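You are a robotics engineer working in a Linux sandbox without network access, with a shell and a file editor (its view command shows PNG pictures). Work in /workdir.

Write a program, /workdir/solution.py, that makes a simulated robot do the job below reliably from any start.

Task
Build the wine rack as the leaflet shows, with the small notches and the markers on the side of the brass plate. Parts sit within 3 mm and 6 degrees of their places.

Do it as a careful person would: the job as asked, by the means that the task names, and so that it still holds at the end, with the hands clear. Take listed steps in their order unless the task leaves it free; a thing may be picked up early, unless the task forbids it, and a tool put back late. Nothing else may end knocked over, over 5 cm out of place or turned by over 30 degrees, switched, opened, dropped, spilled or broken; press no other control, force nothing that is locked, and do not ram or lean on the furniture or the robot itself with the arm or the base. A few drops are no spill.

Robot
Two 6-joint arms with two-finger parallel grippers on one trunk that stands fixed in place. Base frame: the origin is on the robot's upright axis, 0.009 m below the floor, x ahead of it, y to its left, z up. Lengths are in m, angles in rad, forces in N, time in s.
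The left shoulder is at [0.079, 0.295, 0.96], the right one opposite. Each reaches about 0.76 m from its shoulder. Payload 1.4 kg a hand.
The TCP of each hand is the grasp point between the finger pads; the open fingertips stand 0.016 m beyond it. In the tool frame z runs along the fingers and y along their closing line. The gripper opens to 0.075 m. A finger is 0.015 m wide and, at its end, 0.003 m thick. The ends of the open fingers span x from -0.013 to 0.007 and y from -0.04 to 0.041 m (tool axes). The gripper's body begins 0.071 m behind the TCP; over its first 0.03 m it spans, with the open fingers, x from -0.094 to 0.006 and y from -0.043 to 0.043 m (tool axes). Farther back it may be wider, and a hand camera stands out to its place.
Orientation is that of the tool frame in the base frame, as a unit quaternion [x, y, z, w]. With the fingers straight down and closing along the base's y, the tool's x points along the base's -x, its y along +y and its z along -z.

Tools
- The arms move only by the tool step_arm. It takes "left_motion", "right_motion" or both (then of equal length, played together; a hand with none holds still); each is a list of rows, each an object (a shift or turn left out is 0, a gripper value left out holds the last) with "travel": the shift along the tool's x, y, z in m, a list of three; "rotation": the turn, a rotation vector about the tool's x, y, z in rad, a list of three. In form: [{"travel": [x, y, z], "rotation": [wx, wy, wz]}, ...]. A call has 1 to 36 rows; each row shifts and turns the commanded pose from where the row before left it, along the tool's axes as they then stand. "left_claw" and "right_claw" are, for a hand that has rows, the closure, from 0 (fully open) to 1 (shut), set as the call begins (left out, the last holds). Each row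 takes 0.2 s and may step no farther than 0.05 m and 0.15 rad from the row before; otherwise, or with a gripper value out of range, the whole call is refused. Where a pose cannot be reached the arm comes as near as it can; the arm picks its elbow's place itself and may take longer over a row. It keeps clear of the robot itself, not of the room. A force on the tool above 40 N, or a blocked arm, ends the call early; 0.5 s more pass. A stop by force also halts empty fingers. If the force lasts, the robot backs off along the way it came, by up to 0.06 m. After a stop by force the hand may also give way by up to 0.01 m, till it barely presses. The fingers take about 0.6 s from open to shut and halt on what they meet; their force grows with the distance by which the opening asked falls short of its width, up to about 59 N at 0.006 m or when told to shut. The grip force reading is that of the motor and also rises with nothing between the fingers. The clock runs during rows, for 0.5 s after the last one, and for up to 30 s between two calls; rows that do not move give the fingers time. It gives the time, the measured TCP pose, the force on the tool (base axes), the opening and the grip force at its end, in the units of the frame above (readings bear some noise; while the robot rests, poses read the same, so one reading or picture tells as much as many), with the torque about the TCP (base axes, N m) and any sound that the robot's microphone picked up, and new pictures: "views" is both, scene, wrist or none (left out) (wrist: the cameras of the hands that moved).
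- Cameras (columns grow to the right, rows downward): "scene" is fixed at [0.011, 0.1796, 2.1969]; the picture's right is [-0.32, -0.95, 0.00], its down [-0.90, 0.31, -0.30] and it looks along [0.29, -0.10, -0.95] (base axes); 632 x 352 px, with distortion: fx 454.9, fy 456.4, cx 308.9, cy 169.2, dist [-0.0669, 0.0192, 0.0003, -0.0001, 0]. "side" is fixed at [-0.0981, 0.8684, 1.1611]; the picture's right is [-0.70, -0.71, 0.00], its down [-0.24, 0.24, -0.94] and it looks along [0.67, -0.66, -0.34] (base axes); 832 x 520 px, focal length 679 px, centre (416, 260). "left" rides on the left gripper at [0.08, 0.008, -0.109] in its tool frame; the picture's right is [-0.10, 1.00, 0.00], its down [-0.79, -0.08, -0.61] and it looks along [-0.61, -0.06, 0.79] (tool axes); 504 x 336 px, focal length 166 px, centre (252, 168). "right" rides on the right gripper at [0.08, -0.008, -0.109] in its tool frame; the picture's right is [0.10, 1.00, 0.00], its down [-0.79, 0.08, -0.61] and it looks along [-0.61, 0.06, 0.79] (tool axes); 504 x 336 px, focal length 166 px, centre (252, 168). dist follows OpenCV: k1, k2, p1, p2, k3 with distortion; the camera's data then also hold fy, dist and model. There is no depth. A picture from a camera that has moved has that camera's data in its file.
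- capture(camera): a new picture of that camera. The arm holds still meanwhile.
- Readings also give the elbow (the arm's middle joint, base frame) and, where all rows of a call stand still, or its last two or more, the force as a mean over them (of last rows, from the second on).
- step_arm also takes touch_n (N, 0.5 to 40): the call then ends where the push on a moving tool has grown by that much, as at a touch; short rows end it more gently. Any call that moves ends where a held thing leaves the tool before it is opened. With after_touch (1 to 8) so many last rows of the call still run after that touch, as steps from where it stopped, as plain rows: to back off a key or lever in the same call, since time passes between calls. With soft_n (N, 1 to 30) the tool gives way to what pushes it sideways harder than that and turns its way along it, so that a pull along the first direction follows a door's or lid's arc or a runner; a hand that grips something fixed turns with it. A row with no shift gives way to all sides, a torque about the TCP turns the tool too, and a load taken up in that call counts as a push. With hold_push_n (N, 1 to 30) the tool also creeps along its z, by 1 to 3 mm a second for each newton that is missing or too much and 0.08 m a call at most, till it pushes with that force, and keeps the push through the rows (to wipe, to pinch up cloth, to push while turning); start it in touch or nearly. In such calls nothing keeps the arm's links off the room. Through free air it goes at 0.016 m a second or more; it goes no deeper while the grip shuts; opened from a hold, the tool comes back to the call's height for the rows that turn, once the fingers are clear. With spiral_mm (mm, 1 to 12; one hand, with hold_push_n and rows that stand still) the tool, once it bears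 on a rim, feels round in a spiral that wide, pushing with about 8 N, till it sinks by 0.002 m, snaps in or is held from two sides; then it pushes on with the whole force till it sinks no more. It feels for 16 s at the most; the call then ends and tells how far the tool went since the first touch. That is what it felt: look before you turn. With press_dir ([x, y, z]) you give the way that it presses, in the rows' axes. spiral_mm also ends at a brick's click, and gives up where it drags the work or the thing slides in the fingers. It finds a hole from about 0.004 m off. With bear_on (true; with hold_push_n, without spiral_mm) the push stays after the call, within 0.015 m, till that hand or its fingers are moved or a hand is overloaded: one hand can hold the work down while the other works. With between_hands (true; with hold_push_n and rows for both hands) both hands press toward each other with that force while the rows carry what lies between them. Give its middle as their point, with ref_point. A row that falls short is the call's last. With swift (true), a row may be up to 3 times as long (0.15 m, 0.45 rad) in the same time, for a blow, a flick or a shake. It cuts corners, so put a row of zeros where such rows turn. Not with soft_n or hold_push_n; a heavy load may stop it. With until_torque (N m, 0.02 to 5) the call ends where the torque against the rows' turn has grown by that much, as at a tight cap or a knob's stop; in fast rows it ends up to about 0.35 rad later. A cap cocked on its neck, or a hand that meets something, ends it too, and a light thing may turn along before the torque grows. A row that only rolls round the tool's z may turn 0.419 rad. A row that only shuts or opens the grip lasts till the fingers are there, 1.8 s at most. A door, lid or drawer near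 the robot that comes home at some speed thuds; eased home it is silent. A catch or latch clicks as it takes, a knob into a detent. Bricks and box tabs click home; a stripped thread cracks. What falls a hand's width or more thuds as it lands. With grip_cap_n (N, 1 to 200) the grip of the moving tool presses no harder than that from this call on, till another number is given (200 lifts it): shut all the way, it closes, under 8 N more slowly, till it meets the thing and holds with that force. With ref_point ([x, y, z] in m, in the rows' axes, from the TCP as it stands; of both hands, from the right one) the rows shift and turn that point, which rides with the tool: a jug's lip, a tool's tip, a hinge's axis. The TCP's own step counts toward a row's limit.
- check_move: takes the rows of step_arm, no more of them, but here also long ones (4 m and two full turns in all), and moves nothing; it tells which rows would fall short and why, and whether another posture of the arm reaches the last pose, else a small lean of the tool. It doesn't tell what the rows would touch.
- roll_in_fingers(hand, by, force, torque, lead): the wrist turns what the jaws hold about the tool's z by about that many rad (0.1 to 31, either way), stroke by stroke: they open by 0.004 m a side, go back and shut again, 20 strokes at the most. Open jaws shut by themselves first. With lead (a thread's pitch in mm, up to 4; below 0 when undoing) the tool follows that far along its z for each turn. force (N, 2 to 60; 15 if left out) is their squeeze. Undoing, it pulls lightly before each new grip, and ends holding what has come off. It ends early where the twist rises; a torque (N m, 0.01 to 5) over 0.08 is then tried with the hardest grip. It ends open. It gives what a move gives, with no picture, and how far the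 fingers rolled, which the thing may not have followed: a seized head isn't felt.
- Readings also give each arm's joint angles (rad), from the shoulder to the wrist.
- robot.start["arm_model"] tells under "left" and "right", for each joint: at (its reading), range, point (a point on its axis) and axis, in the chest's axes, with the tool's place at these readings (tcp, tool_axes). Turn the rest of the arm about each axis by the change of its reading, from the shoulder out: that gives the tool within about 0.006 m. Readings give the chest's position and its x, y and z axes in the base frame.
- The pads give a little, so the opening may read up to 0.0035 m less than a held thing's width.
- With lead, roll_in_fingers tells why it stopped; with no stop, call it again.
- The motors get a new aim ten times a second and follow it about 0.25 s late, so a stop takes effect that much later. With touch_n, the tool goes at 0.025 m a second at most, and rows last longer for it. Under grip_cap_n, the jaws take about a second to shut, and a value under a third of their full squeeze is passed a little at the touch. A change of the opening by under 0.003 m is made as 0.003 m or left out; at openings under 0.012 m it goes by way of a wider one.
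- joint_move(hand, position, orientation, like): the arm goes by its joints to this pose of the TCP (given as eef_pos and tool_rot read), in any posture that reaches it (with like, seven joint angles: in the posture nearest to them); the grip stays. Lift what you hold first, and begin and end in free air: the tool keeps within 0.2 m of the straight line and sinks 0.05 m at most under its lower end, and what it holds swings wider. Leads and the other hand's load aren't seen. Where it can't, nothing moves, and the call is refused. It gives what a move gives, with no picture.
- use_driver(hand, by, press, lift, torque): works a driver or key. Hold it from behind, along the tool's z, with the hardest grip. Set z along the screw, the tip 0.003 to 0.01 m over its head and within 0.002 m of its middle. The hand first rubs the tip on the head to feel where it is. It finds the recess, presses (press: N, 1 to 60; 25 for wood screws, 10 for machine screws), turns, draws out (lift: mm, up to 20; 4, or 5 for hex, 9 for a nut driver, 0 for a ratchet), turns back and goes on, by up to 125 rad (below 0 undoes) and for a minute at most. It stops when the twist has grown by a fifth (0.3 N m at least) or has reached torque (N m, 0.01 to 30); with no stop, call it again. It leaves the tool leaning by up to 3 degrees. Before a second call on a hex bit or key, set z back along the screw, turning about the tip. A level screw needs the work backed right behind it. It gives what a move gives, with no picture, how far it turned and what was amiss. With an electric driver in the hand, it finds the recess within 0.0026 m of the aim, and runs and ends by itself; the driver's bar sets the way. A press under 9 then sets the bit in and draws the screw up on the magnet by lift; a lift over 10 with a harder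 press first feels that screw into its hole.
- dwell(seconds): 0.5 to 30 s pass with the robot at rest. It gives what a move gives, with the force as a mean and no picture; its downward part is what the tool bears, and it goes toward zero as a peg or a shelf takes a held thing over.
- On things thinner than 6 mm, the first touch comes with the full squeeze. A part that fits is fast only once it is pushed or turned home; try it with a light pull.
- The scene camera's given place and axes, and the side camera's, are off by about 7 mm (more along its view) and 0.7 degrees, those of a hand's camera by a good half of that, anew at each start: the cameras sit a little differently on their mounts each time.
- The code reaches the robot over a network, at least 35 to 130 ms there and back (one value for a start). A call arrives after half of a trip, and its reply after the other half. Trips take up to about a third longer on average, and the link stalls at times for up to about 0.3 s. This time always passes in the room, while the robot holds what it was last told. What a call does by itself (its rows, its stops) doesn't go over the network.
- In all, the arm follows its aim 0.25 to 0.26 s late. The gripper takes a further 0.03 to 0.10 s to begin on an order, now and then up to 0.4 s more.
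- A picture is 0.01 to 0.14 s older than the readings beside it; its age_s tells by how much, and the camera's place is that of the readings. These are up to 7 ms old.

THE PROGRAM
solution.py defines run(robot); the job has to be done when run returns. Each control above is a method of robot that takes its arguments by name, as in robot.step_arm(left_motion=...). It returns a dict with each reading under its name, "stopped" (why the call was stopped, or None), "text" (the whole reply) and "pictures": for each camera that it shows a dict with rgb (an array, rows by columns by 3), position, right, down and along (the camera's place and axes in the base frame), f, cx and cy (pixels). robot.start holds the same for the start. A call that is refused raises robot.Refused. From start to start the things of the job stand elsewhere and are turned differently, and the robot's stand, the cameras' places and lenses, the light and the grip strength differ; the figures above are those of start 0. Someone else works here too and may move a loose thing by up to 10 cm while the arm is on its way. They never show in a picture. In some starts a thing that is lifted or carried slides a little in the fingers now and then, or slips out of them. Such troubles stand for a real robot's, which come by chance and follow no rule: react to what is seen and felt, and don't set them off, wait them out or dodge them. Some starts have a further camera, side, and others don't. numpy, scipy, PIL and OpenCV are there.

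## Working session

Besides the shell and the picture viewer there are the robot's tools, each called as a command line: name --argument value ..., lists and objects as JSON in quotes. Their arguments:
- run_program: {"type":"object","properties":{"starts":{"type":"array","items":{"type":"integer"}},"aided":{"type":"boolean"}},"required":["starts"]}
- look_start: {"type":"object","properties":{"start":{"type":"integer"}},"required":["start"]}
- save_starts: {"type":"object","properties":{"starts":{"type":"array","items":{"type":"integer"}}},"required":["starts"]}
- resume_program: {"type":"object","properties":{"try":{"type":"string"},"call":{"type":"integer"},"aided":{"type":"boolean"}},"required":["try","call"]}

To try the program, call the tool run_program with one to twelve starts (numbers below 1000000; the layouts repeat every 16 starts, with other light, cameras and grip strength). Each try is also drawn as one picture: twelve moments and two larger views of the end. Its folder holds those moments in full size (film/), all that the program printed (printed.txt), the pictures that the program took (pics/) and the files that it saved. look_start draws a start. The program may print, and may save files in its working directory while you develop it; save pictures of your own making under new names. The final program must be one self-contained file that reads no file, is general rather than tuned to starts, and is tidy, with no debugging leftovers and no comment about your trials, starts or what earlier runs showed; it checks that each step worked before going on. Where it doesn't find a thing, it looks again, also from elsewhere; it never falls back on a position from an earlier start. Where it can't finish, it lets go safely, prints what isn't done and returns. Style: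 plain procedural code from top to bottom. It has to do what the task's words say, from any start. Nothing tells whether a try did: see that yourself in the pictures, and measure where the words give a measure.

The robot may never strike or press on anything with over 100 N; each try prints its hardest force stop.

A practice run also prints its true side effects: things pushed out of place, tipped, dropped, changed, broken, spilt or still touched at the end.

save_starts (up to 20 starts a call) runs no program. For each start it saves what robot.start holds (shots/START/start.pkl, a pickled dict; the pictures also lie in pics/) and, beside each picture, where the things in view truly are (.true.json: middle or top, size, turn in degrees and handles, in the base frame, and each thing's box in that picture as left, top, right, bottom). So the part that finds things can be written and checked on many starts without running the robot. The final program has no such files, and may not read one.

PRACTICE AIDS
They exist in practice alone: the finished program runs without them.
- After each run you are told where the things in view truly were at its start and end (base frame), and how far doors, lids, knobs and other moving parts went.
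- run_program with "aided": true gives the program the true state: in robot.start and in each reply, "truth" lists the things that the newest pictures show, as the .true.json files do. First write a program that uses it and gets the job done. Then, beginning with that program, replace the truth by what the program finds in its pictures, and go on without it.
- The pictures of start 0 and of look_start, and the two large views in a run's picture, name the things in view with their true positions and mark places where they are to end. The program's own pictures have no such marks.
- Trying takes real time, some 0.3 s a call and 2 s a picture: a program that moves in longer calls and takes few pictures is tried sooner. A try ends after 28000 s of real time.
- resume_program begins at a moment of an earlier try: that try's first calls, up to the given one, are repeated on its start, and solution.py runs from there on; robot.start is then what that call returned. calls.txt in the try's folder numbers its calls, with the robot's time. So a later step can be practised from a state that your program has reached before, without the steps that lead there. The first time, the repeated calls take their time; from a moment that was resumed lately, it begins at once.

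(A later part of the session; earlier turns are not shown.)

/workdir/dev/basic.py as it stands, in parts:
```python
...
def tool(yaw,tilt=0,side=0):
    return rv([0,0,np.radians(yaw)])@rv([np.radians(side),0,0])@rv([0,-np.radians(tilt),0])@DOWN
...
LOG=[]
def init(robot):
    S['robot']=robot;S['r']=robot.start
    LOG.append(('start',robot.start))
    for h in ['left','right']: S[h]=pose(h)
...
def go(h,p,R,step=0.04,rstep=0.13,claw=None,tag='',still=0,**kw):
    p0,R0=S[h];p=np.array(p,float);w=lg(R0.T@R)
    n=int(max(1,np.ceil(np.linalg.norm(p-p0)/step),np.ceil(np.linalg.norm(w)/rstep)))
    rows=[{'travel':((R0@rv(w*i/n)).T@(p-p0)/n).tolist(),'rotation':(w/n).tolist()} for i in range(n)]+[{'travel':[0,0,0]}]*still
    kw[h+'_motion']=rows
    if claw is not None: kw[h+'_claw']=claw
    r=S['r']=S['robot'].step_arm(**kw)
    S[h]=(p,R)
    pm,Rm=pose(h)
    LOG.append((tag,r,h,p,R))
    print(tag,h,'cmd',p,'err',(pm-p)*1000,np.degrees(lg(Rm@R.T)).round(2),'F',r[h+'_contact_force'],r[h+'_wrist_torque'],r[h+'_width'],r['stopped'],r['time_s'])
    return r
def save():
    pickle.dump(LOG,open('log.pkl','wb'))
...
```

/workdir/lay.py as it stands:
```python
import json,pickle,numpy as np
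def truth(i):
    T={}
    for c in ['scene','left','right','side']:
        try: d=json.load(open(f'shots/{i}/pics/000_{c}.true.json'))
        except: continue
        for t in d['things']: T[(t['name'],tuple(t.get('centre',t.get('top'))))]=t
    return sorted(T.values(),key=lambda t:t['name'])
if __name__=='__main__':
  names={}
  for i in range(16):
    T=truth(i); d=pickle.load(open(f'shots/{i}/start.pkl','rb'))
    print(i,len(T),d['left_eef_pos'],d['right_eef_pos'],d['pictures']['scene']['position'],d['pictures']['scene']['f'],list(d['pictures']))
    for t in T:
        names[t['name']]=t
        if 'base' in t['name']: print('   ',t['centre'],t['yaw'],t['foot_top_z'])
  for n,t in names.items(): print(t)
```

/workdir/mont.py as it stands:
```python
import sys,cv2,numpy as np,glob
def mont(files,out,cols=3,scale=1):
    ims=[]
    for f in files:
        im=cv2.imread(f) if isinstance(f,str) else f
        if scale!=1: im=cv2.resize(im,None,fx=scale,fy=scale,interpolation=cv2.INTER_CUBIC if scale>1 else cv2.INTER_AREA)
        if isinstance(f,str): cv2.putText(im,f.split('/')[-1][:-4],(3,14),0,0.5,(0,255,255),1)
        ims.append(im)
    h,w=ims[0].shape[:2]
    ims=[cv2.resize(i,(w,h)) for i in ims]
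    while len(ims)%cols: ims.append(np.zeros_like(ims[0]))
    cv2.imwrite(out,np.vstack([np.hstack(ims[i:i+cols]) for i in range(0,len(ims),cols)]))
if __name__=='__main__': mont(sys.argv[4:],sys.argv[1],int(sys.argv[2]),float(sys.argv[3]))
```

```bash
cd /workdir
cat > dev/kin.py <<'E'
import numpy as np
from scipy.spatial.transform import Rotation as Rot
import cv2
np.set_printoptions(precision=4,suppress=True,linewidth=170)
DOWN=np.diag([-1.,1,-1])
SIDE={'left':1.,'right':-1.}
def rv(v): return cv2.Rodrigues(np.asarray(v,float))[0]
def lg(R): return Rot.from_matrix(R).as_rotvec()
LINKS=np.array([[0,0,0],[.02,0,0],[0,0,.264],[.245,0,.06],[0,0,-.074],[0,0,0]])
AXES=np.array([[0,0,1.],[0,1,0],[0,1,0],[0,1,0],[1,0,0],[0,0,1]])
TOOL=np.array([-.044,0,-.1663])
def fk(h,q):
    p=np.array([.06,.3*SIDE[h],.96]);R=np.eye(3);P=[];A=[]
    for j in range(6):
        p=p+R@LINKS[j];P.append(p);A.append(R@AXES[j]);R=R@rv(AXES[j]*q[j])
    p=p+R@TOOL;A=np.array(A)
    return p,R@DOWN,np.vstack([np.cross(A,p-np.array(P)).T,A.T])
def ik(h,p,R):
    R=R@DOWN;w=p-R@TOOL-[.06,.3*SIDE[h],.96]
    q1=np.arctan2(w[1],w[0]);M=rv([0,0,-q1])@R
    a=np.arctan2(M[0,2],M[2,2]);q5=-np.arcsin(M[1,2]);q6=np.arctan2(M[1,0],M[1,1])
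    x=np.hypot(w[0],w[1])-.02+.074*np.sin(a);z=w[2]+.074*np.cos(a)
    l1,l2=.264,np.hypot(.245,.06);c=(x*x+z*z-l1*l1-l2*l2)/(2*l1*l2)
    e=np.arccos(np.clip(c,-1,1));q2=np.arctan2(x,z)-np.arctan2(l2*np.sin(e),l1+l2*np.cos(e));q3=e-np.arctan2(.245,.06)
    return np.array([q1,q2,q3,a-q2-q3,q5,q6])
def joints(h,r):
    j=r[h+'_joint angles'];s=SIDE[h]
    return np.array([-s*j[0],j[1],j[3]-np.pi/2,j[4]-np.pi/2,s*(j[5]-np.pi/2),s*j[6]])
def rpose(h,r): return np.array(r[h+'_eef_pos']),Rot.from_quat(r[h+'_tool_rot']).as_matrix()
E
cat > a1.py <<'E'
import sys,pickle;sys.path.insert(0,'dev')
from kin import *
for run in ['003_start0','005_start6']:
    L=pickle.load(open(f'runs/{run}/log.pkl','rb'))
    D=[];T=[];E=[]
    for tag,r,h,p,R in L[1:]:
        q=joints(h,r);pf,Rf,J=fk(h,q);pm,Rm=rpose(h,r)
        E.append(np.r_[(pf-pm)*1000,np.degrees(lg(Rf@Rm.T)),(ik(h,pm,Rm)-q)*1000])
        d=ik(h,p,R)-q;t=-J.T@np.r_[r[h+'_contact_force'],r[h+'_wrist_torque']]
        D.append(d);T.append(t)
        if tag!='small':print(tag.ljust(8),(d*1000).round(0),t.round(2))
    D=np.array(D);T=np.array(T);E=np.array(E)
    print('fk err',E.mean(0).round(2),E.std(0).round(2))
    for j in range(6): print(j,np.polyfit(D[:,j],T[:,j],1),np.std(T[:,j]-np.polyval(np.polyfit(D[:,j],T[:,j],1),D[:,j])))
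E
python3 a1.py
```

```text
         [  3.  20. -18.  -6. -12. -28.] [-0.01 -0.16 -1.01 -0.85  0.05 -0.07]
         [  3.  20. -18.  -5. -12. -12.] [-0.19 -0.4  -1.33 -0.91 -0.12 -0.05]
         [  3.  20. -18.  -5. -12. -10.] [ 0.08 -0.25 -1.35 -1.07  0.03 -0.08]
0,20     [  2.   8.  -5. -37. -10.  -5.] [ 0.11 -0.76 -1.94 -1.38  0.01 -0.04]
-20,35   [-10.  19. -22. -25. -14. -17.] [-0.12 -0.9  -2.35 -1.71 -0.09 -0.08]
-20,50   [ -9.  18.  -1. -42.  15.  16.] [-0.15  0.37 -0.22 -0.33 -0.04  0.06]
-20,50   [ -4.  22. -39. -31.  12.  10.] [ 0.26 -0.72 -2.16 -1.46  0.12 -0.05]
-20,45   [  7. -23.   4. -20. -19. -15.] [ 0.46  0.56  1.69  0.97  0.09 -0.08]
0,20     [ -4.  18. -11.  37.  14.  24.] [-0.14 -1.07 -2.56 -1.73  0.    0.13]
0,0      [ -3.  15. -13.  37. -17.  10.] [-0.07 -1.06 -2.38 -1.72 -0.13  0.12]
-60,0    [ -4. -25.  20. -15. -10. -19.] [-0.05  0.3   1.35  1.15 -0.09  0.09]
-90,20   [  2. -28.  19. -16. -30. -33.] [-0.07  0.53  2.12  1.63 -0.06  0.23]
60,0     [  7. -22.  11.   8.   9.  33.] [ 0.18  0.37  1.9   1.57  0.17 -0.24]
90,30    [  5. -15.  10.  12.  32.  32.] [ 0.26  0.33  1.55  1.21  0.13 -0.21]
90,30    [  3.   2. -16. -27.  -6. -37.] [-0.5  -0.85 -1.32 -0.7  -0.06  0.09]
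30,30    [  6. -20.  10. -15. -26. -38.] [ 0.43  0.34  1.72  1.13  0.16 -0.15]
30,0     [  8.  20. -18.  33.  -9. -21.] [ 0.05 -0.86 -2.02 -1.26  0.03 -0.05]
0,0      [-12. -17.  14. -14.  -0.  24.] [ 0.02  0.58  1.69  1.   -0.1   0.06]
-30,0    [-2. 16. -6. 13.  5.  6.] [-0.06 -0.5  -1.69 -1.15 -0.1   0.06]
-30,20   [ -1. -18.  18. -50.  16.  -4.] [ 0.48  0.32  1.51  1.02  0.27 -0.12]
-40,30   [ -7.  25.  -6.   6. -12. -12.] [-0.62 -0.56 -2.03 -1.49 -0.19 -0.05]
-40,55   [  6.  17. -21. -42. -13. -10.] [ 0.49 -0.46 -1.75 -1.14  0.12 -0.12]
-70,55   [  3.  27. -23.  24. -21. -19.] [ 0.85 -0.55 -2.37 -1.64  0.52 -0.3 ]
0,80     [  4. -27.  16. -22.  35.  14.] [ 0.28 -0.85  1.12  0.3   0.41 -0.01]
0,110    [  3.  23. -20. -66. -15. -21.] [-0.24  1.46  0.04  0.57 -0.26  0.12]
0,0      [  7.   2.   1.  22. -10. -16.] [ 0.2  -0.73 -2.09 -1.3   0.11 -0.05]
         [ -6.  -1.  26. -21.  13.   7.] [-0.19  0.74  1.05  0.51 -0.02  0.05]
fk err [ 0.01 -0.03  0.   -0.    0.02 -0.02 -0.01 -0.33  0.6  -0.62  0.23  0.28] [0.27 0.31 0.3  0.06 0.08 0.06 0.67 0.94 1.44 1.56 1.13 0.98]
0 [23.0883  0.027 ] 0.25398842441927816
1 [-3.4918 -0.2719] 0.6308323139633304
2 [84.9151  0.1686] 0.7943354957053388
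3 [-16.6656  -0.1463] 0.8860683054483934
4 [1.396  0.0167] 0.12369680478039394
5 [0.7142 0.    ] 0.08290834157888619
         [ -4.  29. -39. -20.   0.  26.] [-0.23 -0.98 -2.41 -1.99 -0.14  0.06]
         [ -7.  36. -44.  -4.   3.  11.] [-0.32 -0.79 -2.37 -2.06 -0.09  0.07]
         [ -5.  35. -37.  18.   1.  -3.] [-0.15 -1.21 -2.67 -2.1  -0.01  0.01]
         [ -2.  16.  -2. -11.   0.  -8.] [-0.31  0.95  0.37 -0.14 -0.06 -0.05]
         [ -4.  27.  -4. -10.   2.  -7.] [ 0.26 -0.24 -1.02 -0.91  0.14 -0.13]
         [-5. 24. -8. -2.  4. -4.] [ 0.18 -0.77 -1.84 -1.37  0.12 -0.08]
         [ -2.  26.  10. -32.   2.   3.] [ 0.12  0.92  0.63  0.14  0.05 -0.05]
         [ -5.  26.  11. -17.   3.   6.] [-0.25  0.86  0.63  0.17 -0.08  0.05]
         [-3. 22. 16.  0.  6.  8.] [-0.27  1.18  0.9   0.29 -0.11  0.09]
         [-3. 22. 12.  0.  5.  5.] [ 0.37  1.17  0.68  0.1  -0.    0.04]
         [ 14.   6.  30.  76.  -3. -20.] [ 0.5   2.44  3.81  2.23  0.01 -0.1 ]
         [ 19.  -3.  36. 112.   4. -10.] [ 0.93  1.84  3.79  2.37  0.2  -0.01]
         [ 19.  -7.  40. 124.   9.  -3.] [ 1.07  2.11  3.78  2.21  0.36 -0.03]
         [ 21.  -5.  37. 124.  11.   3.] [1.01 1.59 3.35 2.05 0.29 0.08]
         [ 22.  -2.  35. 122.  10.   3.] [1.12 1.87 3.59 2.04 0.25 0.1 ]
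         [ 22.  -2.  35. 122.  14.   2.] [1.2  1.73 3.66 2.07 0.37 0.08]
         [19. 10. 29. 84. 37.  0.] [1.07 1.9  2.66 1.38 0.43 0.07]
         [15. -5. -9. 53.  5. -4.] [ 0.21 -0.81 -0.44  0.12  0.13  0.01]
fk err [-0.02  0.11 -0.03  0.01  0.02  0.   -0.11 -0.2   0.34 -0.34 -0.3   0.15] [0.23 0.37 0.24 0.08 0.05 0.07 0.8  1.01 1.79 1.89 1.18 0.86]
0 [42.6733  0.0948] 0.232557900453785
1 [-52.8988   1.5114] 0.9048686054280877
2 [83.1273  0.267 ] 0.653226709565699
3 [22.0187 -0.5391] 0.8737201456263327
4 [14.8939  0.0087] 0.11927459102163891
5 [4.9687 0.0084] 0.05211796469400857
```

```bash
cd /workdir; cat > boxpnp.py <<'E'
import sys,pickle,json;sys.path.insert(0,'dev')
from kin import *
from scipy.optimize import least_squares
C8=np.array([[i,j,k] for i in(-.5,.5) for j in(-.5,.5) for k in(-.5,.5)])
def boxpnp(pic,things,freef=False):
    R0=np.array([pic['right'],pic['down'],pic['along']]).T;R0=Rot.from_matrix(R0).as_matrix();p0=np.array(pic['position']);H,W=pic['rgb'].shape[:2]
    X=[];B=[]
    for t in things:
        if 'box' not in t or t['tilt']>0: continue
        x=(C8*t['size'])@rv([0,0,np.radians(t['yaw'])]).T+t['centre']
        if ((x-p0)@R0)[:,2].min()<0.04: continue
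        X.append(x);B.append(t['box'])
    if len(X)<4: return None
    X=np.array(X);B=np.array(B,float);ok=(B>1)&(B<[W-2,H-2,W-2,H-2])
    def f(v):
        c=(X-p0-v[:3])@(rv(v[3:6])@R0);n=c[...,:2]/c[...,2:]
        if 'dist' in pic:
            r2=(n**2).sum(-1,keepdims=True);n=n*(1+pic['dist'][0]*r2+pic['dist'][1]*r2**2)
        u=n*[pic['f'],pic.get('fy',pic['f'])]*(1+v[6]*freef)+[pic['cx'],pic['cy']]
        return (np.hstack([u.min(1),u.max(1)])-B)[ok]
    s=least_squares(f,np.zeros(7),loss='soft_l1')
    return p0+s.x[:3],rv(s.x[3:6])@R0,s.x,np.std(s.fun),np.mean(s.fun),ok.sum()
if __name__=='__main__':
  for s in list(range(14)):
    d=pickle.load(open(f'shots/{s}/start.pkl','rb'))
    for h in ['left','right']:
        o=boxpnp(d['pictures'][h],json.load(open(f'shots/{s}/pics/000_{h}.true.json'))['things'],True)
        if o: 
            tcp=np.array(d[h+'_eef_pos']);e=o[2][:3]+np.cross(o[2][3:6],tcp-d['pictures'][h]['position'])
            print(s,h,(o[2][:3]*1000).round(1),np.degrees(o[2][3:6]).round(2),'f',o[2][6].round(3),'tcp',(e*1000).round(1),np.round(o[3:],2))
E
python3 boxpnp.py; ls runs/003_start0/pics | grep true | head -3
```

```text
0 left [-27.9 -10.1   4.5] [-0.7  -5.64  0.64] f 0.014 tcp [-17.  -10.6  12.4] [ 4.55  1.15 63.  ]
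0 right [-20.3  -1.9  46.1] [-3.88 -2.06 -2.24] f -0.114 tcp [-16.1 -12.4  48.6] [11.16 -1.47 36.  ]
1 left [-40.8   7.2  13.1] [ 0.96 -3.37 -3.7 ] f 0.06 tcp [-34.8   3.8  17.7] [ 6.09  1.44 62.  ]
1 right [-63.9 -21.   34.2] [-8.72 -9.71  2.  ] f -0.094 tcp [-45.5 -34.8  47.2] [ 9.84 -1.61 44.  ]
2 left [-51.9 -22.   39.4] [-0.1  -1.36  4.58] f 0.163 tcp [-49.  -15.7  41.3] [ 8.23  0.89 46.  ]
2 right [-37.7  -3.8  23.1] [ 2.87 -1.11 -0.16] f 0.06 tcp [-35.6   1.5  25. ] [ 2.05  0.2  60.  ]
3 left [-38.5   2.5  29. ] [-0.06 -1.68  0.72] f 0.1 tcp [-35.2   3.4  31.3] [ 5.92  1.21 63.  ]
3 right [-10.8  17.5  29.7] [-3.63  0.79 -0.48] f -0.067 tcp [-12.3   9.8  28.2] [ 7.93  0.22 43.  ]
4 left [-51.   15.2  36.9] [ 0.3  -2.84 -1.7 ] f 0.106 tcp [-45.7  13.4  40.8] [ 8.02  0.38 42.  ]
4 right [-44.9  -0.2  37.2] [ 0.4  -2.95 -0.36] f 0.111 tcp [-39.3   0.1  41.3] [ 7.51 -0.5  63.  ]
5 left [ 7.   6.5 22.2] [ 2.77  5.61 -1.94] f 0.019 tcp [-3.9  8.9 13.5] [ 2.86  0.26 63.  ]
5 right [-15.4   5.6  16.4] [ 0.6   0.37 -2.97] f 0.037 tcp [-15.7   2.7  16. ] [ 6.52  0.71 63.  ]
6 left [-82.1  -0.9  61.3] [-1.25 -1.97  0.03] f 0.173 tcp [-78.3  -3.3  64.1] [ 7.78  1.71 46.  ]
6 right [-68.3   0.8  17.7] [-2.64 -7.03  0.94] f 0.122 tcp [-55.2  -2.8  27.3] [10.73  1.07 64.  ]
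7 left [-54.   23.4  25.2] [-1.53 -4.41 -6.02] f 0.129 tcp [-46.   12.1  31.4] [ 6.51  0.72 56.  ]
7 right [-46.  -16.2  44. ] [ 0.23 -1.1   2.11] f 0.071 tcp [-44.1 -12.9  45.5] [10.27  0.1  57.  ]
8 left [-13.1  -2.1  15.5] [1.64 0.68 4.14] f 0.046 tcp [-13.8   6.8  14.3] [ 3.08  0.43 59.  ]
8 right [-12.6  -8.7  23.3] [ 0.71  0.66 -1.58] f 0.085 tcp [-13.6  -9.5  22.5] [ 2.64  0.17 45.  ]
9 left [-6.1  2.7 27.7] [1.81 0.69 1.23] f 0.033 tcp [-7.2  7.9 26.5] [ 3.98 -0.34 55.  ]
9 right [-37.3  -5.3  27.4] [-0.8  -4.16  1.63] f 0.092 tcp [-29.6  -4.6  33. ] [ 8.43  0.07 60.  ]
10 left [-34.8  -5.2  32.6] [1.37 0.03 2.9 ] f 0.118 tcp [-34.5   1.5  32.4] [ 6.43  1.38 59.  ]
10 right [-31.6   3.1  26.2] [-1.45 -2.39  1.78] f 0.077 tcp [-27.3   2.8  29.4] [ 3.55  0.26 52.  ]
11 left [-38.2   0.4  11.2] [ 1.15 -2.08 -1.68] f 0.071 tcp [-34.3   0.3  14. ] [ 6.92  0.9  49.  ]
11 right [-52.9   5.9   0.1] [ 1.76 -7.91  2.8 ] f 0.03 tcp [-38.   13.1  11.1] [ 6.59  0.17 64.  ]
12 left [-6.9 -6.6 11. ] [-2.46 -3.33  5.47] f 0.033 tcp [ 0.3 -3.8 15.9] [ 3.76  0.58 53.  ]
12 right [-33.8  -0.8   8.3] [ 0.4  -5.19  2.53] f 0.057 tcp [-24.2   3.5  15.5] [ 8.76  1.02 64.  ]
13 left [-11.2 -10.2  11.7] [1.64 0.72 3.21] f 0.021 tcp [-12.1  -2.5  10.5] [ 4.88 -0.35 58.  ]
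13 right [  1.7 -11.5  10. ] [2.64 0.77 1.79] f 0.008 tcp [ 0.  -3.9  9.3] [ 7.33  0.56 63.  ]
```

```bash
cd /workdir; cat > dev/vis0.py <<'E'
from kin import *
NONE,TABLE,OAK,DOWEL,WALNUT,BLACK,RED,GREEN,BLUE,BRASS,HAND=range(11)
G=dict(pegr=.006,pegh=.014,cham=.0015,px=.106,py=.078,baset=.022,railh=.040,posth=.058,postr=.012,nx=.048,bR=.042,bD=.019,nR=.016,nD=.012,
       barl=.18,barw=.024,barh=.018,raill=.24,railw=.024,basel=.26,basew=.2,ml=.036,mw=.031,mh=.029,mt=.003,mtop=.004,nx2=.048)
def unit(v): return v/np.linalg.norm(v,axis=-1,keepdims=True)
def shape(): return dict(solids=[],edges=[],tubes=[])
def add_line(s,a,b,n1,n2,mat,step=.003):
    a,b=np.array(a,float),np.array(b,float);n=max(1,int(round(np.linalg.norm(b-a)/step)))
    for k in (np.arange(n)+.5)/n: s['edges'].append(np.r_[a+k*(b-a),(b-a)/n,n1,n2,mat])
def add_box(s,lo,hi,mat,edges=True):
    E=np.eye(3);s['solids'].append((np.vstack([E,-E]),np.r_[hi,-np.array(lo)],mat))
    if edges:
      for i in range(3):
        j,k=(i+1)%3,(i+2)%3
        for sj in(-1,1):
            for sk in(-1,1):
                c=E[j]*(hi[j] if sj>0 else lo[j])+E[k]*(hi[k] if sk>0 else lo[k])
                add_line(s,c+E[i]*lo[i],c+E[i]*hi[i],sj*E[j],sk*E[k],mat)
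def add_profile(s,pts,w,mat):
    pts=np.array([[x,0,z] for x,z in pts]);d=unit(np.roll(pts,-1,0)-pts);N=np.c_[d[:,2],0*d[:,1],-d[:,0]];Y=np.array([0,1.,0])
    for i in range(len(pts)):
        for sy in(-1,1): add_line(s,pts[i]+sy*w*Y,pts[(i+1)%len(pts)]+sy*w*Y,N[i],sy*Y,mat)
        if N[i]@N[i-1]<.85: add_line(s,pts[i]-w*Y,pts[i]+w*Y,N[i],N[i-1],mat)
    return pts,N
def add_tube(s,x,y,z0,z1,r,cham,mat):
    n=16 if r<.01 else 24
    a=np.arange(n)*2*np.pi/n;N=np.c_[np.cos(a),np.sin(a),0*a];Z=np.array([0,0,1.]);c=np.array([x,y,0]);M=unit(N+Z)
    A=[N,Z,-Z];b=[N@c+r*np.cos(np.pi/n),z1,-z0]
    rings=[(r,z0,N,-Z+0*N),(r,z1,N,Z+0*N)]
    if cham:
        A.append(M);b.append((M*(c+r*N+(z1-cham)*Z)).sum(1));rings[1:]=[(r,z1-cham,N,M),(r-cham,z1,M,Z+0*N)]
    s['solids'].append((np.vstack(A),np.hstack(b),mat))
    for rr,z,n1,n2 in rings: s['edges']+=list(np.c_[c+rr*N+z*Z,np.cross(Z,N)*2*np.pi*rr/n,n1,n2,mat+0*a])
    k=int((z1-z0-cham)/.003)
    s['tubes']+=[[x,y,z0+(i+.5)*(z1-z0-cham)/k,r,mat] for i in range(k)]
def finish(s):
    s['edges']=np.array(s['edges']);s['tubes']=np.array(s['tubes']).reshape(-1,5)
    s['lo']=s['edges'][:,:3].min(0);s['hi']=s['edges'][:,:3].max(0);return s
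def make(G):
    g=type('g',(),G);S={}
    s=shape();add_box(s,[-g.basel/2,-g.basew/2,0],[g.basel/2,g.basew/2,g.baset],WALNUT)
    for i in(-1,1):
        for j in(-1,1): add_tube(s,i*g.px,j*g.py,g.baset,g.baset+g.pegh,g.pegr,g.cham,DOWEL)
    S['base']=finish(s)
    for k,R,D,nx,n in[('bottle',g.bR,g.bD,g.nx,12),('neck',g.nR,g.nD,g.nx2,10)]:
        s=shape();a=np.linspace(1,-1,n+1)*np.arccos(1-D/R);L=g.raill/2;w=g.railw/2
        arc=lambda c:[(c+R*np.sin(t),g.railh-D+R-R*np.cos(t)) for t in a]
        P,N=add_profile(s,[(-L,0),(L,0),(L,g.railh)]+arc(nx)+arc(-nx)+[(-L,g.railh)],w,OAK)
        for i in range(2,len(P)-1):
            s['solids'].append((np.array([[1,0,0],[-1,0,0],[0,1,0],[0,-1,0],[0,0,-1],N[i]]),np.array([P[i,0],-P[i+1,0],w,w,0,N[i]@P[i]]),OAK))
        for i in(-1,1): add_tube(s,i*g.px,0,g.railh,g.railh+g.pegh,g.pegr,g.cham,DOWEL)
        S[k]=finish(s)
    s=shape();add_tube(s,0,0,0,g.posth,g.postr,0,BLACK);add_tube(s,0,0,g.posth,g.posth+g.pegh,g.pegr,g.cham,DOWEL);S['post']=finish(s)
    s=shape();add_box(s,[-g.barl/2,-g.barw/2,0],[g.barl/2,g.barw/2,g.barh],WALNUT);S['bar']=finish(s)
    for k,m in[('red',RED),('green',GREEN),('blue',BLUE)]:
        s=shape();l,w=g.ml/2,g.mw/2;add_box(s,[-l,-w,0],[l,w,g.mh],m)
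        s['edges']=[e for e in s['edges'] if not(e[2]<1e-6 and abs(e[4])>0)];s['solids']=[]
        add_box(s,[-l,-w,0],[l,-w+g.mt,g.mh],m,False);add_box(s,[-l,w-g.mt,0],[l,w,g.mh],m,False);add_box(s,[-l,-w,g.mh-g.mtop],[l,w,g.mh],m,False)
        S[k]=finish(s)
    return S
def enter(A,b,o,d):
    den=d@A.T;num=b-A@o
    with np.errstate(divide='ignore',invalid='ignore'): t=num/den
    t0=np.where(den<0,t,0).max(1);t1=np.where(den>=0,t,np.inf).min(1)
    return np.where(t0<t1,t0,np.inf)
E6=np.vstack([np.eye(3),-np.eye(3)])
def cast(items,o,d):
    T=np.full(len(d),np.inf);M=np.zeros(len(d),int);I=np.full(len(d),-1)
    for i,(s,p,R) in enumerate(items):
        ol=(o-p)@R;dl=d@R
        k=np.flatnonzero(enter(E6,np.r_[s['hi'],-s['lo']]+1e-4,ol,dl)<T)
        if not len(k): continue
        dl=dl[k]
        for A,b,m in s['solids']:
            t=enter(A,b,ol,dl);w=t<T[k];T[k[w]]=t[w];M[k[w]]=m;I[k[w]]=i
    return T,M,I
def proj(cam,X):
    c=(X-cam['p'])@cam['R'];return c[...,:2]/np.maximum(c[...,2:],1e-3)*cam['f']+cam['c']
def rays(cam,uv): return np.c_[(uv-cam['c'])/cam['f'],np.ones(len(uv))]@cam['R'].T
def camera(pic):
    f=pic['f'];im=pic['rgb']
    if 'dist' in pic:
        im=cv2.undistort(im,np.array([[f,0,pic['cx']-.5],[0,pic['fy'],pic['cy']-.5],[0,0,1]]),np.array(pic['dist'],float),None,np.array([[f,0,pic['cx']-.5],[0,f,pic['cy']-.5],[0,0,1]]))
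    return dict(p=np.array(pic['position']),R=Rot.from_matrix(np.array([pic['right'],pic['down'],pic['along']]).T).as_matrix(),f=f,c=np.array([pic['cx'],pic['cy']])-.5,im=im.astype(np.float32))
def all_edges(items,cam):
    out=[]
    for i,(s,p,R) in enumerate(items):
        e=s['edges'];t=s['tubes'];o=(cam['p']-p)@R
        if len(t):
            v=o[:2]-t[:,:2];D=np.linalg.norm(v,axis=1);a0=np.arctan2(v[:,1],v[:,0]);da=np.arccos(np.minimum(t[:,3]/D,1))
            ring=lambda a:np.c_[np.cos(a),np.sin(a),0*a]
            for sg in(-1,1):
                a=a0+sg*da;e=np.vstack([e,np.c_[t[:,:3]+t[:,3:4]*ring(a),0*ring(a)+[0,0,.003],ring(a-.1),ring(a+.1),t[:,4]]])
        out.append(np.c_[e[:,:3]@R.T+p,e[:,3:6]@R.T,e[:,6:9]@R.T,e[:,9:12]@R.T,e[:,12],np.full(len(e),i)])
    return np.vstack(out)
def outline(items,cam,mask=None):
    e=all_edges(items,cam);X=e[:,:3];v=unit(cam['p']-X);f1=(e[:,6:9]*v).sum(1);f2=(e[:,9:12]*v).sum(1)
    uv=proj(cam,X);H,W=cam['im'].shape[:2];z=(X-cam['p'])@cam['R'][:,2]
    k=np.flatnonzero(((f1>0)|(f2>0))&(z>.02)&(uv>3).all(1)&(uv<[W-4,H-4]).all(1))
    if mask is not None: k=k[~mask[uv[k,1].astype(int),uv[k,0].astype(int)]]
    k=k[cast(items,cam['p'],X[k]+3e-4*(e[k,6:9]*(f1[k,None]>0)+e[k,9:12]*(f2[k,None]>0))-cam['p'])[0]>.995]
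    e,X,uv=e[k],X[k],uv[k];t=proj(cam,X+.5*e[:,3:6])-proj(cam,X-.5*e[:,3:6]);L=np.linalg.norm(t,axis=1)+1e-9;n=np.c_[t[:,1],-t[:,0]]/L[:,None]
    n*=np.where(((proj(cam,X+1e-4*(e[:,6:9]+e[:,9:12]))-uv)*n).sum(1)>0,1,-1)[:,None]
    return dict(k=k,X=X,uv=uv,n=n,L=L,mat=e[:,12].astype(int),part=e[:,13].astype(int),sil=(f1[k]>0)!=(f2[k]>0),back=cast(items,cam['p'],rays(cam,uv+1.5*n))[1],foot=(e[:,8]<-.9)|(e[:,11]<-.9))
def sample(im,uv): return cv2.remap(im,uv[...,0].astype(np.float32),uv[...,1].astype(np.float32),cv2.INTER_CUBIC,borderMode=cv2.BORDER_REPLICATE)
def search(cam,o,reach):
    s=np.arange(-reach-1.5,reach+1.6,.5);n=o['n'];t=np.c_[-n[:,1],n[:,0]];uv=o['uv'][:,None]+s[None,:,None]*n[:,None]
    pr=sum(sample(cam['im'],uv+k*t[:,None]) for k in(-1,0,1))/3
    g=np.linalg.norm(pr[:,3:]-pr[:,:-3]+pr[:,2:-1]-pr[:,1:-2],axis=2)/2;sm=(s[3:]+s[:-3])/2
    a,b,c=g[:,:-2],g[:,1:-1],g[:,2:];pk=(b>a)&(b>=c)
    pos=sm[1:-1]+.25*(a-c)/np.minimum(a-2*b+c,-1e-6)
    sc=np.where(pk,b*b/(b*b+15**2),0);j=np.argsort(-sc,1)[:,:4]
    return np.take_along_axis(np.where(pk,pos,0),j,1),np.take_along_axis(sc,j,1)
def draw(cam,o,z=3):
    im=cv2.resize(cam['im'].clip(0,255).astype(np.uint8)[...,::-1],None,fx=z,fy=z,interpolation=cv2.INTER_CUBIC)
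    for u,s in zip(o['uv'],o['sil']): cv2.circle(im,tuple(np.round(((u+.5)*z-.5)*16).astype(int).tolist()),10,(0,255,0) if s else (255,0,255),-1,cv2.LINE_AA,4)
    return im
E
cat > ba0.py <<'E'
import sys,pickle,json,time;sys.path.insert(0,'dev')
from vis0 import *
from lay import truth
from scipy.optimize import least_squares
KIND={'wine rack base':'base','bottle rail':'bottle','neck rail':'neck','rack post':'post','red wine marker':'red','green wine marker':'green'}
def item(S,t): return S[KIND[t['name']]],np.array([*t['centre'][:2],t['foot_top_z'][0]]),rv([0,0,np.radians(t['yaw'])])
def boxinit(S,cam,things):
    H,W=cam['im'].shape[:2];X=[];B=[]
    for t in things:
        if 'box' not in t: continue
        s,p,R=item(S,t);x=s['edges'][:,:3]@R.T+p
        if ((x-cam['p'])@cam['R'])[:,2].min()<0.03 or min(t['box'])<1 or t['box'][2]>W-2 or t['box'][3]>H-2: continue
        X.append(x);B.append(t['box'])
    if len(X)<4: return None
    def f(v):
        c=dict(cam,p=cam['p']+v[:3],R=rv(v[3:6])@cam['R']);u=[proj(c,x)+.5 for x in X]
        return (np.array([np.r_[a.min(0),a.max(0)] for a in u])-B).ravel()
    s=least_squares(f,np.zeros(6),loss='soft_l1')
    cam['p']=cam['p']+s.x[:3];cam['R']=rv(s.x[3:])@cam['R']
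    return s.x,s.fun.reshape(-1,4)
MASK=np.zeros((336,504),np.uint8);cv2.fillPoly(MASK,[np.array([[100,336],[100,225],[180,135],[230,135],[230,222],[275,222],[275,135],[320,135],[405,225],[405,336]])],1);MASK=MASK>0
if __name__=='__main__':
  S=make(G)
  for s in range(14):
    d=pickle.load(open(f'shots/{s}/start.pkl','rb'))
    for h in ['left','right']:
        cam=camera(d['pictures'][h]);o=boxinit(S,cam,json.load(open(f'shots/{s}/pics/000_{h}.true.json'))['things'])
        if o:
            x=o[0];tcp=np.array(d[h+'_eef_pos']);e=x[:3]+np.cross(x[3:6],tcp-d['pictures'][h]['position'])
            print(s,h,(x[:3]*1000).round(1),np.degrees(x[3:6]).round(2),'tcp',(e*1000).round(1),np.median(o[1],0).round(1),np.median(abs(o[1])).round(1))
  d=pickle.load(open(f'shots/0/start.pkl','rb'));cam=camera(d['pictures']['side']);boxinit(S,cam,json.load(open(f'shots/0/pics/000_side.true.json'))['things'])
  t=time.time();o=outline([item(S,t) for t in truth(0)],cam);print(time.time()-t,len(o['X']))
  cv2.imwrite('v/a.png',draw(cam,o)[550:1560,700:2100])
E
python3 ba0.py
```

```text
0 left [-17.  -10.2  -2.5] [-0.79 -4.64  0.8 ] tcp [ -8.  -10.6   4.1] [-0.1 -0.2  0.   0.1] 0.4
0 right [-10.7  -6.4  15.3] [ 1.21 -1.25 -0.22] tcp [-8.2 -4.4 17. ] [-0.6 -0.1  0.4 -0.1] 0.6
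1 left [-8.9  5.9 -1. ] [ 0.46 -0.01 -3.35] tcp [-9.3  2.1 -1. ] [ 0.  -0.4  0.2  0.6] 0.4
1 right [-29.5 -12.2   4.3] [-3.54 -5.1   3.35] tcp [-20.  -14.3  11.1] [ 0.6 -0.8  0.   0.2] 0.7
2 left [  6.2 -16.6  -3.5] [-1.12  2.42  4.63] tcp [  1.9 -12.2  -6.9] [-0.3 -0.2  0.2  0.2] 0.5
2 right [-12.6   1.5   1.4] [ 2.67 -0.01 -0.31] tcp [-12.6   6.2   1.8] [-0.1 -0.1  0.1  0.1] 0.2
3 left [-2.7  0.4 -2.6] [-0.14 -0.04  0.77] tcp [-2.5  1.2 -2.5] [-0.1 -0.4 -0.1  0.3] 0.4
3 right [-5.5  2.6  8.6] [0.5  1.77 0.65] tcp [-8.9  4.4  6.2] [-0.1 -0.5 -0.1  0.1] 0.6
4 left [-7.6  3.1  7.7] [ 0.34 -0.04 -0.83] tcp [-7.6  2.6  7.7] [-0.2  0.   0.5 -0.1] 0.5
4 right [-2.3  3.9  7. ] [ 0.68 -0.35 -1.03] tcp [-1.6  3.8  7.6] [-0.1 -0.1  0.2  0.2] 0.3
5 left [10.3  7.9  3.7] [ 2.53  5.19 -2.12] tcp [ 0.1  9.6 -4.3] [-0.1 -0.2  0.2  0. ] 0.3
5 right [0.3 4.1 1.2] [ 0.9   1.69 -3.06] tcp [-2.5  1.6 -1. ] [-0.  -0.1  0.2  0. ] 0.3
6 left [-1.6 -7.4 14.2] [-1.21  2.22 -0.1 ] tcp [-5.9 -9.9 11.3] [ 0.1 -0.2  0.   0. ] 0.3
6 right [-1.6  2.7 -2.8] [-2.13 -1.91  0.57] tcp [ 1.9 -0.5 -0.4] [-0.2 -0.4  0.2  0.6] 0.4
7 left [-0.6  7.5 -2.4] [-1.2  -1.02 -5.28] tcp [ 0.8 -2.1 -0.9] [-0.2 -0.3  0.2  0.2] 0.4
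7 right [ 0.5 -7.1  7.7] [1.73 2.01 2.04] tcp [-3.6 -1.   5.1] [-0.2 -0.   0.3  0.1] 0.4
8 left [ 0.9 -3.4 -2.6] [1.79 1.28 4.11] tcp [-0.9  5.8 -4.7] [-0.1  0.1  0.2  0. ] 0.2
8 right [7.4 2.  1.3] [-0.47  2.02 -2.36] tcp [ 3.8 -2.1 -1.5] [ 0.1 -0.   0.  -0.1] 0.4
9 left [-0.3  2.3  9.5] [1.49 0.72 1.35] tcp [-1.5  7.1  8.3] [-0.2 -0.2  0.1  0.1] 0.3
9 right [-3.2 -4.8  2.4] [-0.34 -0.65  0.94] tcp [-2.1 -4.2  3.2] [ 0.1 -0.5 -0.   0.4] 0.5
10 left [ 4.  -3.4  0.3] [1.04 2.18 2.58] tcp [ 0.2  2.2 -2.9] [-0.3 -0.3  0.3  0.2] 0.3
10 right [-1.4  5.2 -1.3] [-1.06 -0.96  1.4 ] tcp [ 0.3  5.1 -0.1] [-0.1 -0.4  0.3  0.3] 0.4
11 left [-9.7 -1.9 -9.6] [ 0.85 -0.65 -1.61] tcp [-8.5 -2.5 -8.8] [-0.1 -0.4  0.1  0.4] 0.2
11 right [-24.3   0.3  -6.7] [ 3.05 -4.83  2.73] tcp [-15.3   9.9   0.2] [-0.4 -0.3  0.2  0.4] 0.4
12 left [-3.6 -6.5 -9.6] [-2.69 -4.09  5.29] tcp [ 5.  -4.4 -3.6] [-0.  -0.1  0.1 -0.1] 0.3
12 right [-4.9  0.7 -5.4] [ 0.88 -2.16  1.95] tcp [-1.   5.1 -2.2] [-0.  -0.4 -0.   0.4] 0.4
13 left [-0.8 -7.3  0.2] [0.95 1.62 3.11] tcp [-3.5 -1.1 -2.2] [-0.3  0.1  0.2 -0.1] 0.3
13 right [-6.4 -8.1 -9. ] [ 2.31 -1.41  1.61] tcp [-3.9 -1.5 -6.8] [ 0.1 -0.4 -0.2  0.4] 0.3
0.03630781173706055 3265
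```

View /workdir/v/a.png

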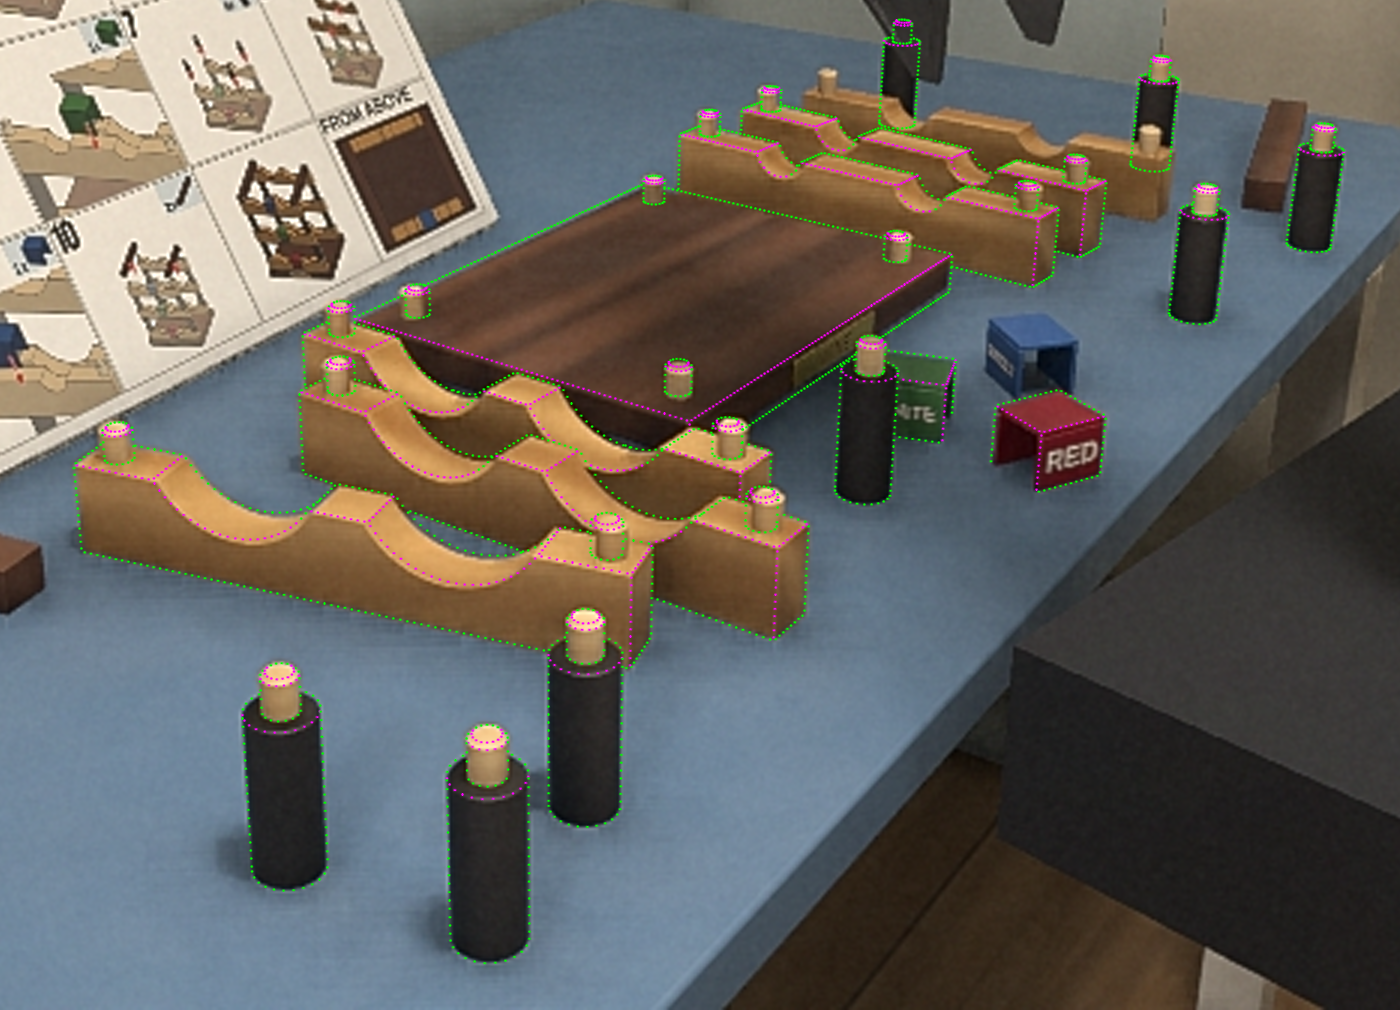

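```bash
cd /workdir; (cat dev/kin.py dev/basic.py; cat <<'E'
def run(robot):
    init(robot);rng=np.random.default_rng(1)
    for h in ['left','right']: go(h,[.2,SIDE[h]*.5,1.02],tool(SIDE[h]*50))
    LOG.append(('scene',robot.capture(camera='scene')))
    for h in ['left','right']:
        s=SIDE[h];k=0
        while k<22:
            p=np.array([rng.uniform(.28,.58),s*rng.uniform(-.05,.4),rng.choice([.88,.88,.9,.95,1.03])])
            az=np.degrees(np.arctan2(p[1]-.3*s,p[0]-.06));R=tool(az+rng.uniform(-80,80),rng.uniform(-15,30),rng.uniform(-15,15))
            q=ik(h,p,R)
            if np.linalg.norm(fk(h,q)[0]-p)>1e-4 or q[2]<-1.05 or q[3]>-.1: continue
            k+=1
            go(h,p,R,still=3,views='wrist',tag='cal',claw=[0,0,.3,.5,.68,.85][k%6])
            if k in(5,12):
                for sg in(-1,1):
                    go(h,*fk(h,q+sg*.07*np.array([1,1,-1,1,1,1]))[:2],tag='x')
                    go(h,p,R,still=3,views='wrist',tag='cal')
        go(h,[.2,SIDE[h]*.5,1.02],tool(SIDE[h]*50))
    save()
E
) | sed 's/^    print(tag,h/    0 and print(tag,h/' > solution.py
```

```text
(no output)
```

run_program --starts '[0,5,12,15]' --aided true

```text
start 0: the program ran to its end; ended at 175 s after 65 calls; force stops 0; side effects: none; picture: runs/006_start0/film.png
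truly, at the start (base frame, m): wine rack base middle [0.563, 0.139, 0.767], turned -81.0 degrees; bottle rail middle [0.493, 0.308, 0.776], turned 9.0 degrees; neck rail middle [0.577, -0.042, 0.776], turned 6.0 degrees; red wine marker middle [0.33, 0.141, 0.763], turned -107.0 degrees; rack post middle [0.374, 0.216, 0.785], turned -124.0 degrees; rack post middle [0.275, 0.529, 0.785], turned 115.0 degrees; rack post middle [0.344, 0.552, 0.785], turned -137.0 degrees; rack post middle [0.301, 0.462, 0.785], turned 34.0 degrees; bottle rail middle [0.443, 0.347, 0.776], turned 10.0 degrees; neck rail middle [0.584, -0.105, 0.776], turned 4.0 degrees; green wine marker middle [0.401, 0.146, 0.763], turned -153.0 degrees; rack post middle [0.375, -0.069, 0.785], turned -14.0 degrees; rack post middle [0.522, -0.278, 0.785], turned -45.0 degrees; rack post middle [0.382, -0.213, 0.785], turned 139.0 degrees; rack post middle [0.692, -0.237, 0.785], turned -66.0 degrees; bottle rail middle [0.462, 0.429, 0.776], turned 24.0 degrees
truly, at the end (base frame, m): wine rack base middle [0.563, 0.139, 0.767], turned -81.0 degrees; bottle rail middle [0.493, 0.308, 0.776], turned 9.0 degrees; neck rail middle [0.577, -0.042, 0.776], turned 6.0 degrees; red wine marker middle [0.33, 0.141, 0.763], turned -107.0 degrees; rack post middle [0.374, 0.216, 0.785], turned -124.0 degrees; rack post middle [0.275, 0.529, 0.785], turned 115.0 degrees; rack post middle [0.344, 0.552, 0.785], turned -137.0 degrees; rack post middle [0.301, 0.462, 0.785], turned 34.0 degrees; bottle rail middle [0.443, 0.347, 0.776], turned 10.0 degrees; neck rail middle [0.584, -0.105, 0.776], turned 4.0 degrees; green wine marker middle [0.401, 0.146, 0.763], turned -153.0 degrees; rack post middle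 [0.375, -0.069, 0.785], turned -14.0 degrees; rack post middle [0.522, -0.278, 0.785], turned -45.0 degrees; rack post middle [0.382, -0.213, 0.785], turned 139.0 degrees; rack post middle [0.692, -0.237, 0.785], turned -66.0 degrees; bottle rail middle [0.462, 0.429, 0.776], turned 24.0 degrees

start 5: the program ran to its end; ended at 177 s after 65 calls; force stops 0; side effects: none; picture: runs/006_start5/film.png
truly, at the start (base frame, m): wine rack base middle [0.477, -0.022, 0.765], turned -98.0 degrees; bottle rail middle [0.495, 0.174, 0.774], turned -10.0 degrees; neck rail middle [0.428, -0.205, 0.774], turned -6.0 degrees; red wine marker middle [0.335, 0.342, 0.761], turned 116.0 degrees; rack post middle [0.291, -0.102, 0.783], turned 179.0 degrees; rack post middle [0.478, 0.408, 0.783], turned 141.0 degrees; rack post middle [0.414, 0.365, 0.783], turned 129.0 degrees; rack post middle [0.292, 0.261, 0.783], turned 94.0 degrees; bottle rail middle [0.617, 0.209, 0.774], turned 168.0 degrees; neck rail middle [0.418, -0.275, 0.774], turned -6.0 degrees; green wine marker middle [0.296, 0.045, 0.761], turned -82.0 degrees; rack post middle [0.23, -0.111, 0.783], turned -20.0 degrees; rack post middle [0.349, 0.092, 0.783], turned -172.0 degrees; rack post middle [0.419, -0.376, 0.783], turned 15.0 degrees; rack post middle [0.202, -0.331, 0.783], turned 151.0 degrees; bottle rail middle [0.581, 0.298, 0.774], turned -18.0 degrees
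truly, at the end (base frame, m): wine rack base middle [0.477, -0.022, 0.765], turned -98.0 degrees; bottle rail middle [0.495, 0.174, 0.774], turned -10.0 degrees; neck rail middle [0.428, -0.205, 0.774], turned -6.0 degrees; red wine marker middle [0.335, 0.342, 0.761], turned 116.0 degrees; rack post middle [0.291, -0.102, 0.783], turned 179.0 degrees; rack post middle [0.478, 0.408, 0.783], turned 141.0 degrees; rack post middle [0.414, 0.365, 0.783], turned 129.0 degrees; rack post middle [0.292, 0.261, 0.783], turned 94.0 degrees; bottle rail middle [0.617, 0.209, 0.774], turned 168.0 degrees; neck rail middle [0.418, -0.275, 0.774], turned -6.0 degrees; green wine marker middle [0.296, 0.045, 0.761], turned -82.0 degrees; rack post middle [0.23, -0.111, 0.783], turned -20.0 degrees; rack post middle [0.349, 0.092, 0.783], turned -172.0 degrees; rack post middle [0.419, -0.376, 0.783], turned 15.0 degrees; rack post middle [0.202, -0.331, 0.783], turned 151.0 degrees; bottle rail middle [0.581, 0.298, 0.774], turned -18.0 degrees

start 12: the program ran to its end; ended at 181 s after 65 calls; force stops 0; side effects: none; picture: runs/006_start12/film.png
truly, at the start (base frame, m): wine rack base middle [0.451, 0.079, 0.755], turned -95.0 degrees; bottle rail middle [0.506, 0.258, 0.764], turned -15.0 degrees; neck rail middle [0.437, -0.105, 0.764], turned -3.0 degrees; red wine marker middle [0.261, 0.27, 0.751], turned -138.0 degrees; rack post middle [0.306, 0.384, 0.773], turned 42.0 degrees; rack post middle [0.305, -0.003, 0.773], turned -132.0 degrees; rack post middle [0.474, 0.548, 0.773], turned 97.0 degrees; rack post middle [0.611, 0.561, 0.773], turned 85.0 degrees; bottle rail middle [0.463, 0.362, 0.764], turned -5.0 degrees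; neck rail middle [0.415, -0.153, 0.764], turned -6.0 degrees; green wine marker middle [0.298, 0.156, 0.751], turned -136.0 degrees; rack post middle [0.243, 0.153, 0.773], turned -172.0 degrees; rack post middle [0.357, 0.27, 0.773], turned 1.0 degrees; rack post middle [0.237, -0.126, 0.773], turned -89.0 degrees; rack post middle [0.252, -0.29, 0.773], turned 25.0 degrees; bottle rail middle [0.477, 0.41, 0.764], turned -6.0 degrees
truly, at the end (base frame, m): wine rack base middle [0.451, 0.079, 0.755], turned -95.0 degrees; bottle rail middle [0.506, 0.258, 0.764], turned -15.0 degrees; neck rail middle [0.437, -0.105, 0.764], turned -3.0 degrees; red wine marker middle [0.261, 0.27, 0.751], turned -138.0 degrees; rack post middle [0.306, 0.384, 0.773], turned 42.0 degrees; rack post middle [0.305, -0.003, 0.773], turned -132.0 degrees; rack post middle [0.474, 0.548, 0.773], turned 97.0 degrees; rack post middle [0.611, 0.561, 0.773], turned 85.0 degrees; bottle rail middle [0.463, 0.362, 0.764], turned -5.0 degrees; neck rail middle [0.415, -0.153, 0.764], turned -6.0 degrees; green wine marker middle [0.298, 0.156, 0.751], turned -136.0 degrees; rack post middle [0.243, 0.153, 0.773], turned -172.0 degrees; rack post middle [0.357, 0.27, 0.773], turned 1.0 degrees; rack post middle [0.237, -0.126, 0.773], turned -89.0 degrees; rack post middle [0.252, -0.29, 0.773], turned 25.0 degrees; bottle rail middle [0.477, 0.41, 0.764], turned -6.0 degrees

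start 15: the program ran to its end; ended at 175 s after 65 calls; force stops 0; side effects: none; picture: runs/006_start15/film.png
truly, at the start (base frame, m): wine rack base middle [0.484, 0.152, 0.762], turned -83.0 degrees; bottle rail middle [0.419, 0.344, 0.771], turned 4.0 degrees; neck rail middle [0.44, -0.044, 0.771], turned -5.0 degrees; red wine marker middle [0.297, 0.208, 0.758], turned 110.0 degrees; rack post middle [0.227, 0.142, 0.78], turned 94.0 degrees; rack post middle [0.247, 0.473, 0.78], turned -77.0 degrees; rack post middle [0.374, 0.608, 0.78], turned -44.0 degrees; rack post middle [0.315, 0.392, 0.78], turned 172.0 degrees; bottle rail middle [0.478, 0.391, 0.771], turned 1.0 degrees; neck rail middle [0.445, -0.117, 0.771], turned 6.0 degrees; green wine marker middle [0.243, 0.399, 0.758], turned -16.0 degrees; rack post middle [0.28, 0.278, 0.78], turned -41.0 degrees; rack post middle [0.279, 0.011, 0.78], turned 157.0 degrees; rack post middle [0.354, -0.296, 0.78], turned -137.0 degrees; rack post middle [0.299, -0.3, 0.78], turned 57.0 degrees; bottle rail middle [0.422, 0.442, 0.771], turned -1.0 degrees
truly, at the end (base frame, m): wine rack base middle [0.484, 0.152, 0.762], turned -83.0 degrees; bottle rail middle [0.419, 0.344, 0.771], turned 4.0 degrees; neck rail middle [0.44, -0.044, 0.771], turned -5.0 degrees; red wine marker middle [0.297, 0.208, 0.758], turned 110.0 degrees; rack post middle [0.227, 0.142, 0.78], turned 94.0 degrees; rack post middle [0.247, 0.473, 0.78], turned -77.0 degrees; rack post middle [0.374, 0.608, 0.78], turned -44.0 degrees; rack post middle [0.315, 0.392, 0.78], turned 172.0 degrees; bottle rail middle [0.478, 0.391, 0.771], turned 1.0 degrees; neck rail middle [0.445, -0.117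, 0.771], turned 6.0 degrees; green wine marker middle [0.243, 0.399, 0.758], turned -16.0 degrees; rack post middle [0.28, 0.278, 0.78], turned -41.0 degrees; rack post middle [0.279, 0.011, 0.78], turned 157.0 degrees; rack post middle [0.354, -0.296, 0.78], turned -137.0 degrees; rack post middle [0.299, -0.3, 0.78], turned 57.0 degrees; bottle rail middle [0.422, 0.442, 0.771], turned -1.0 degrees
```

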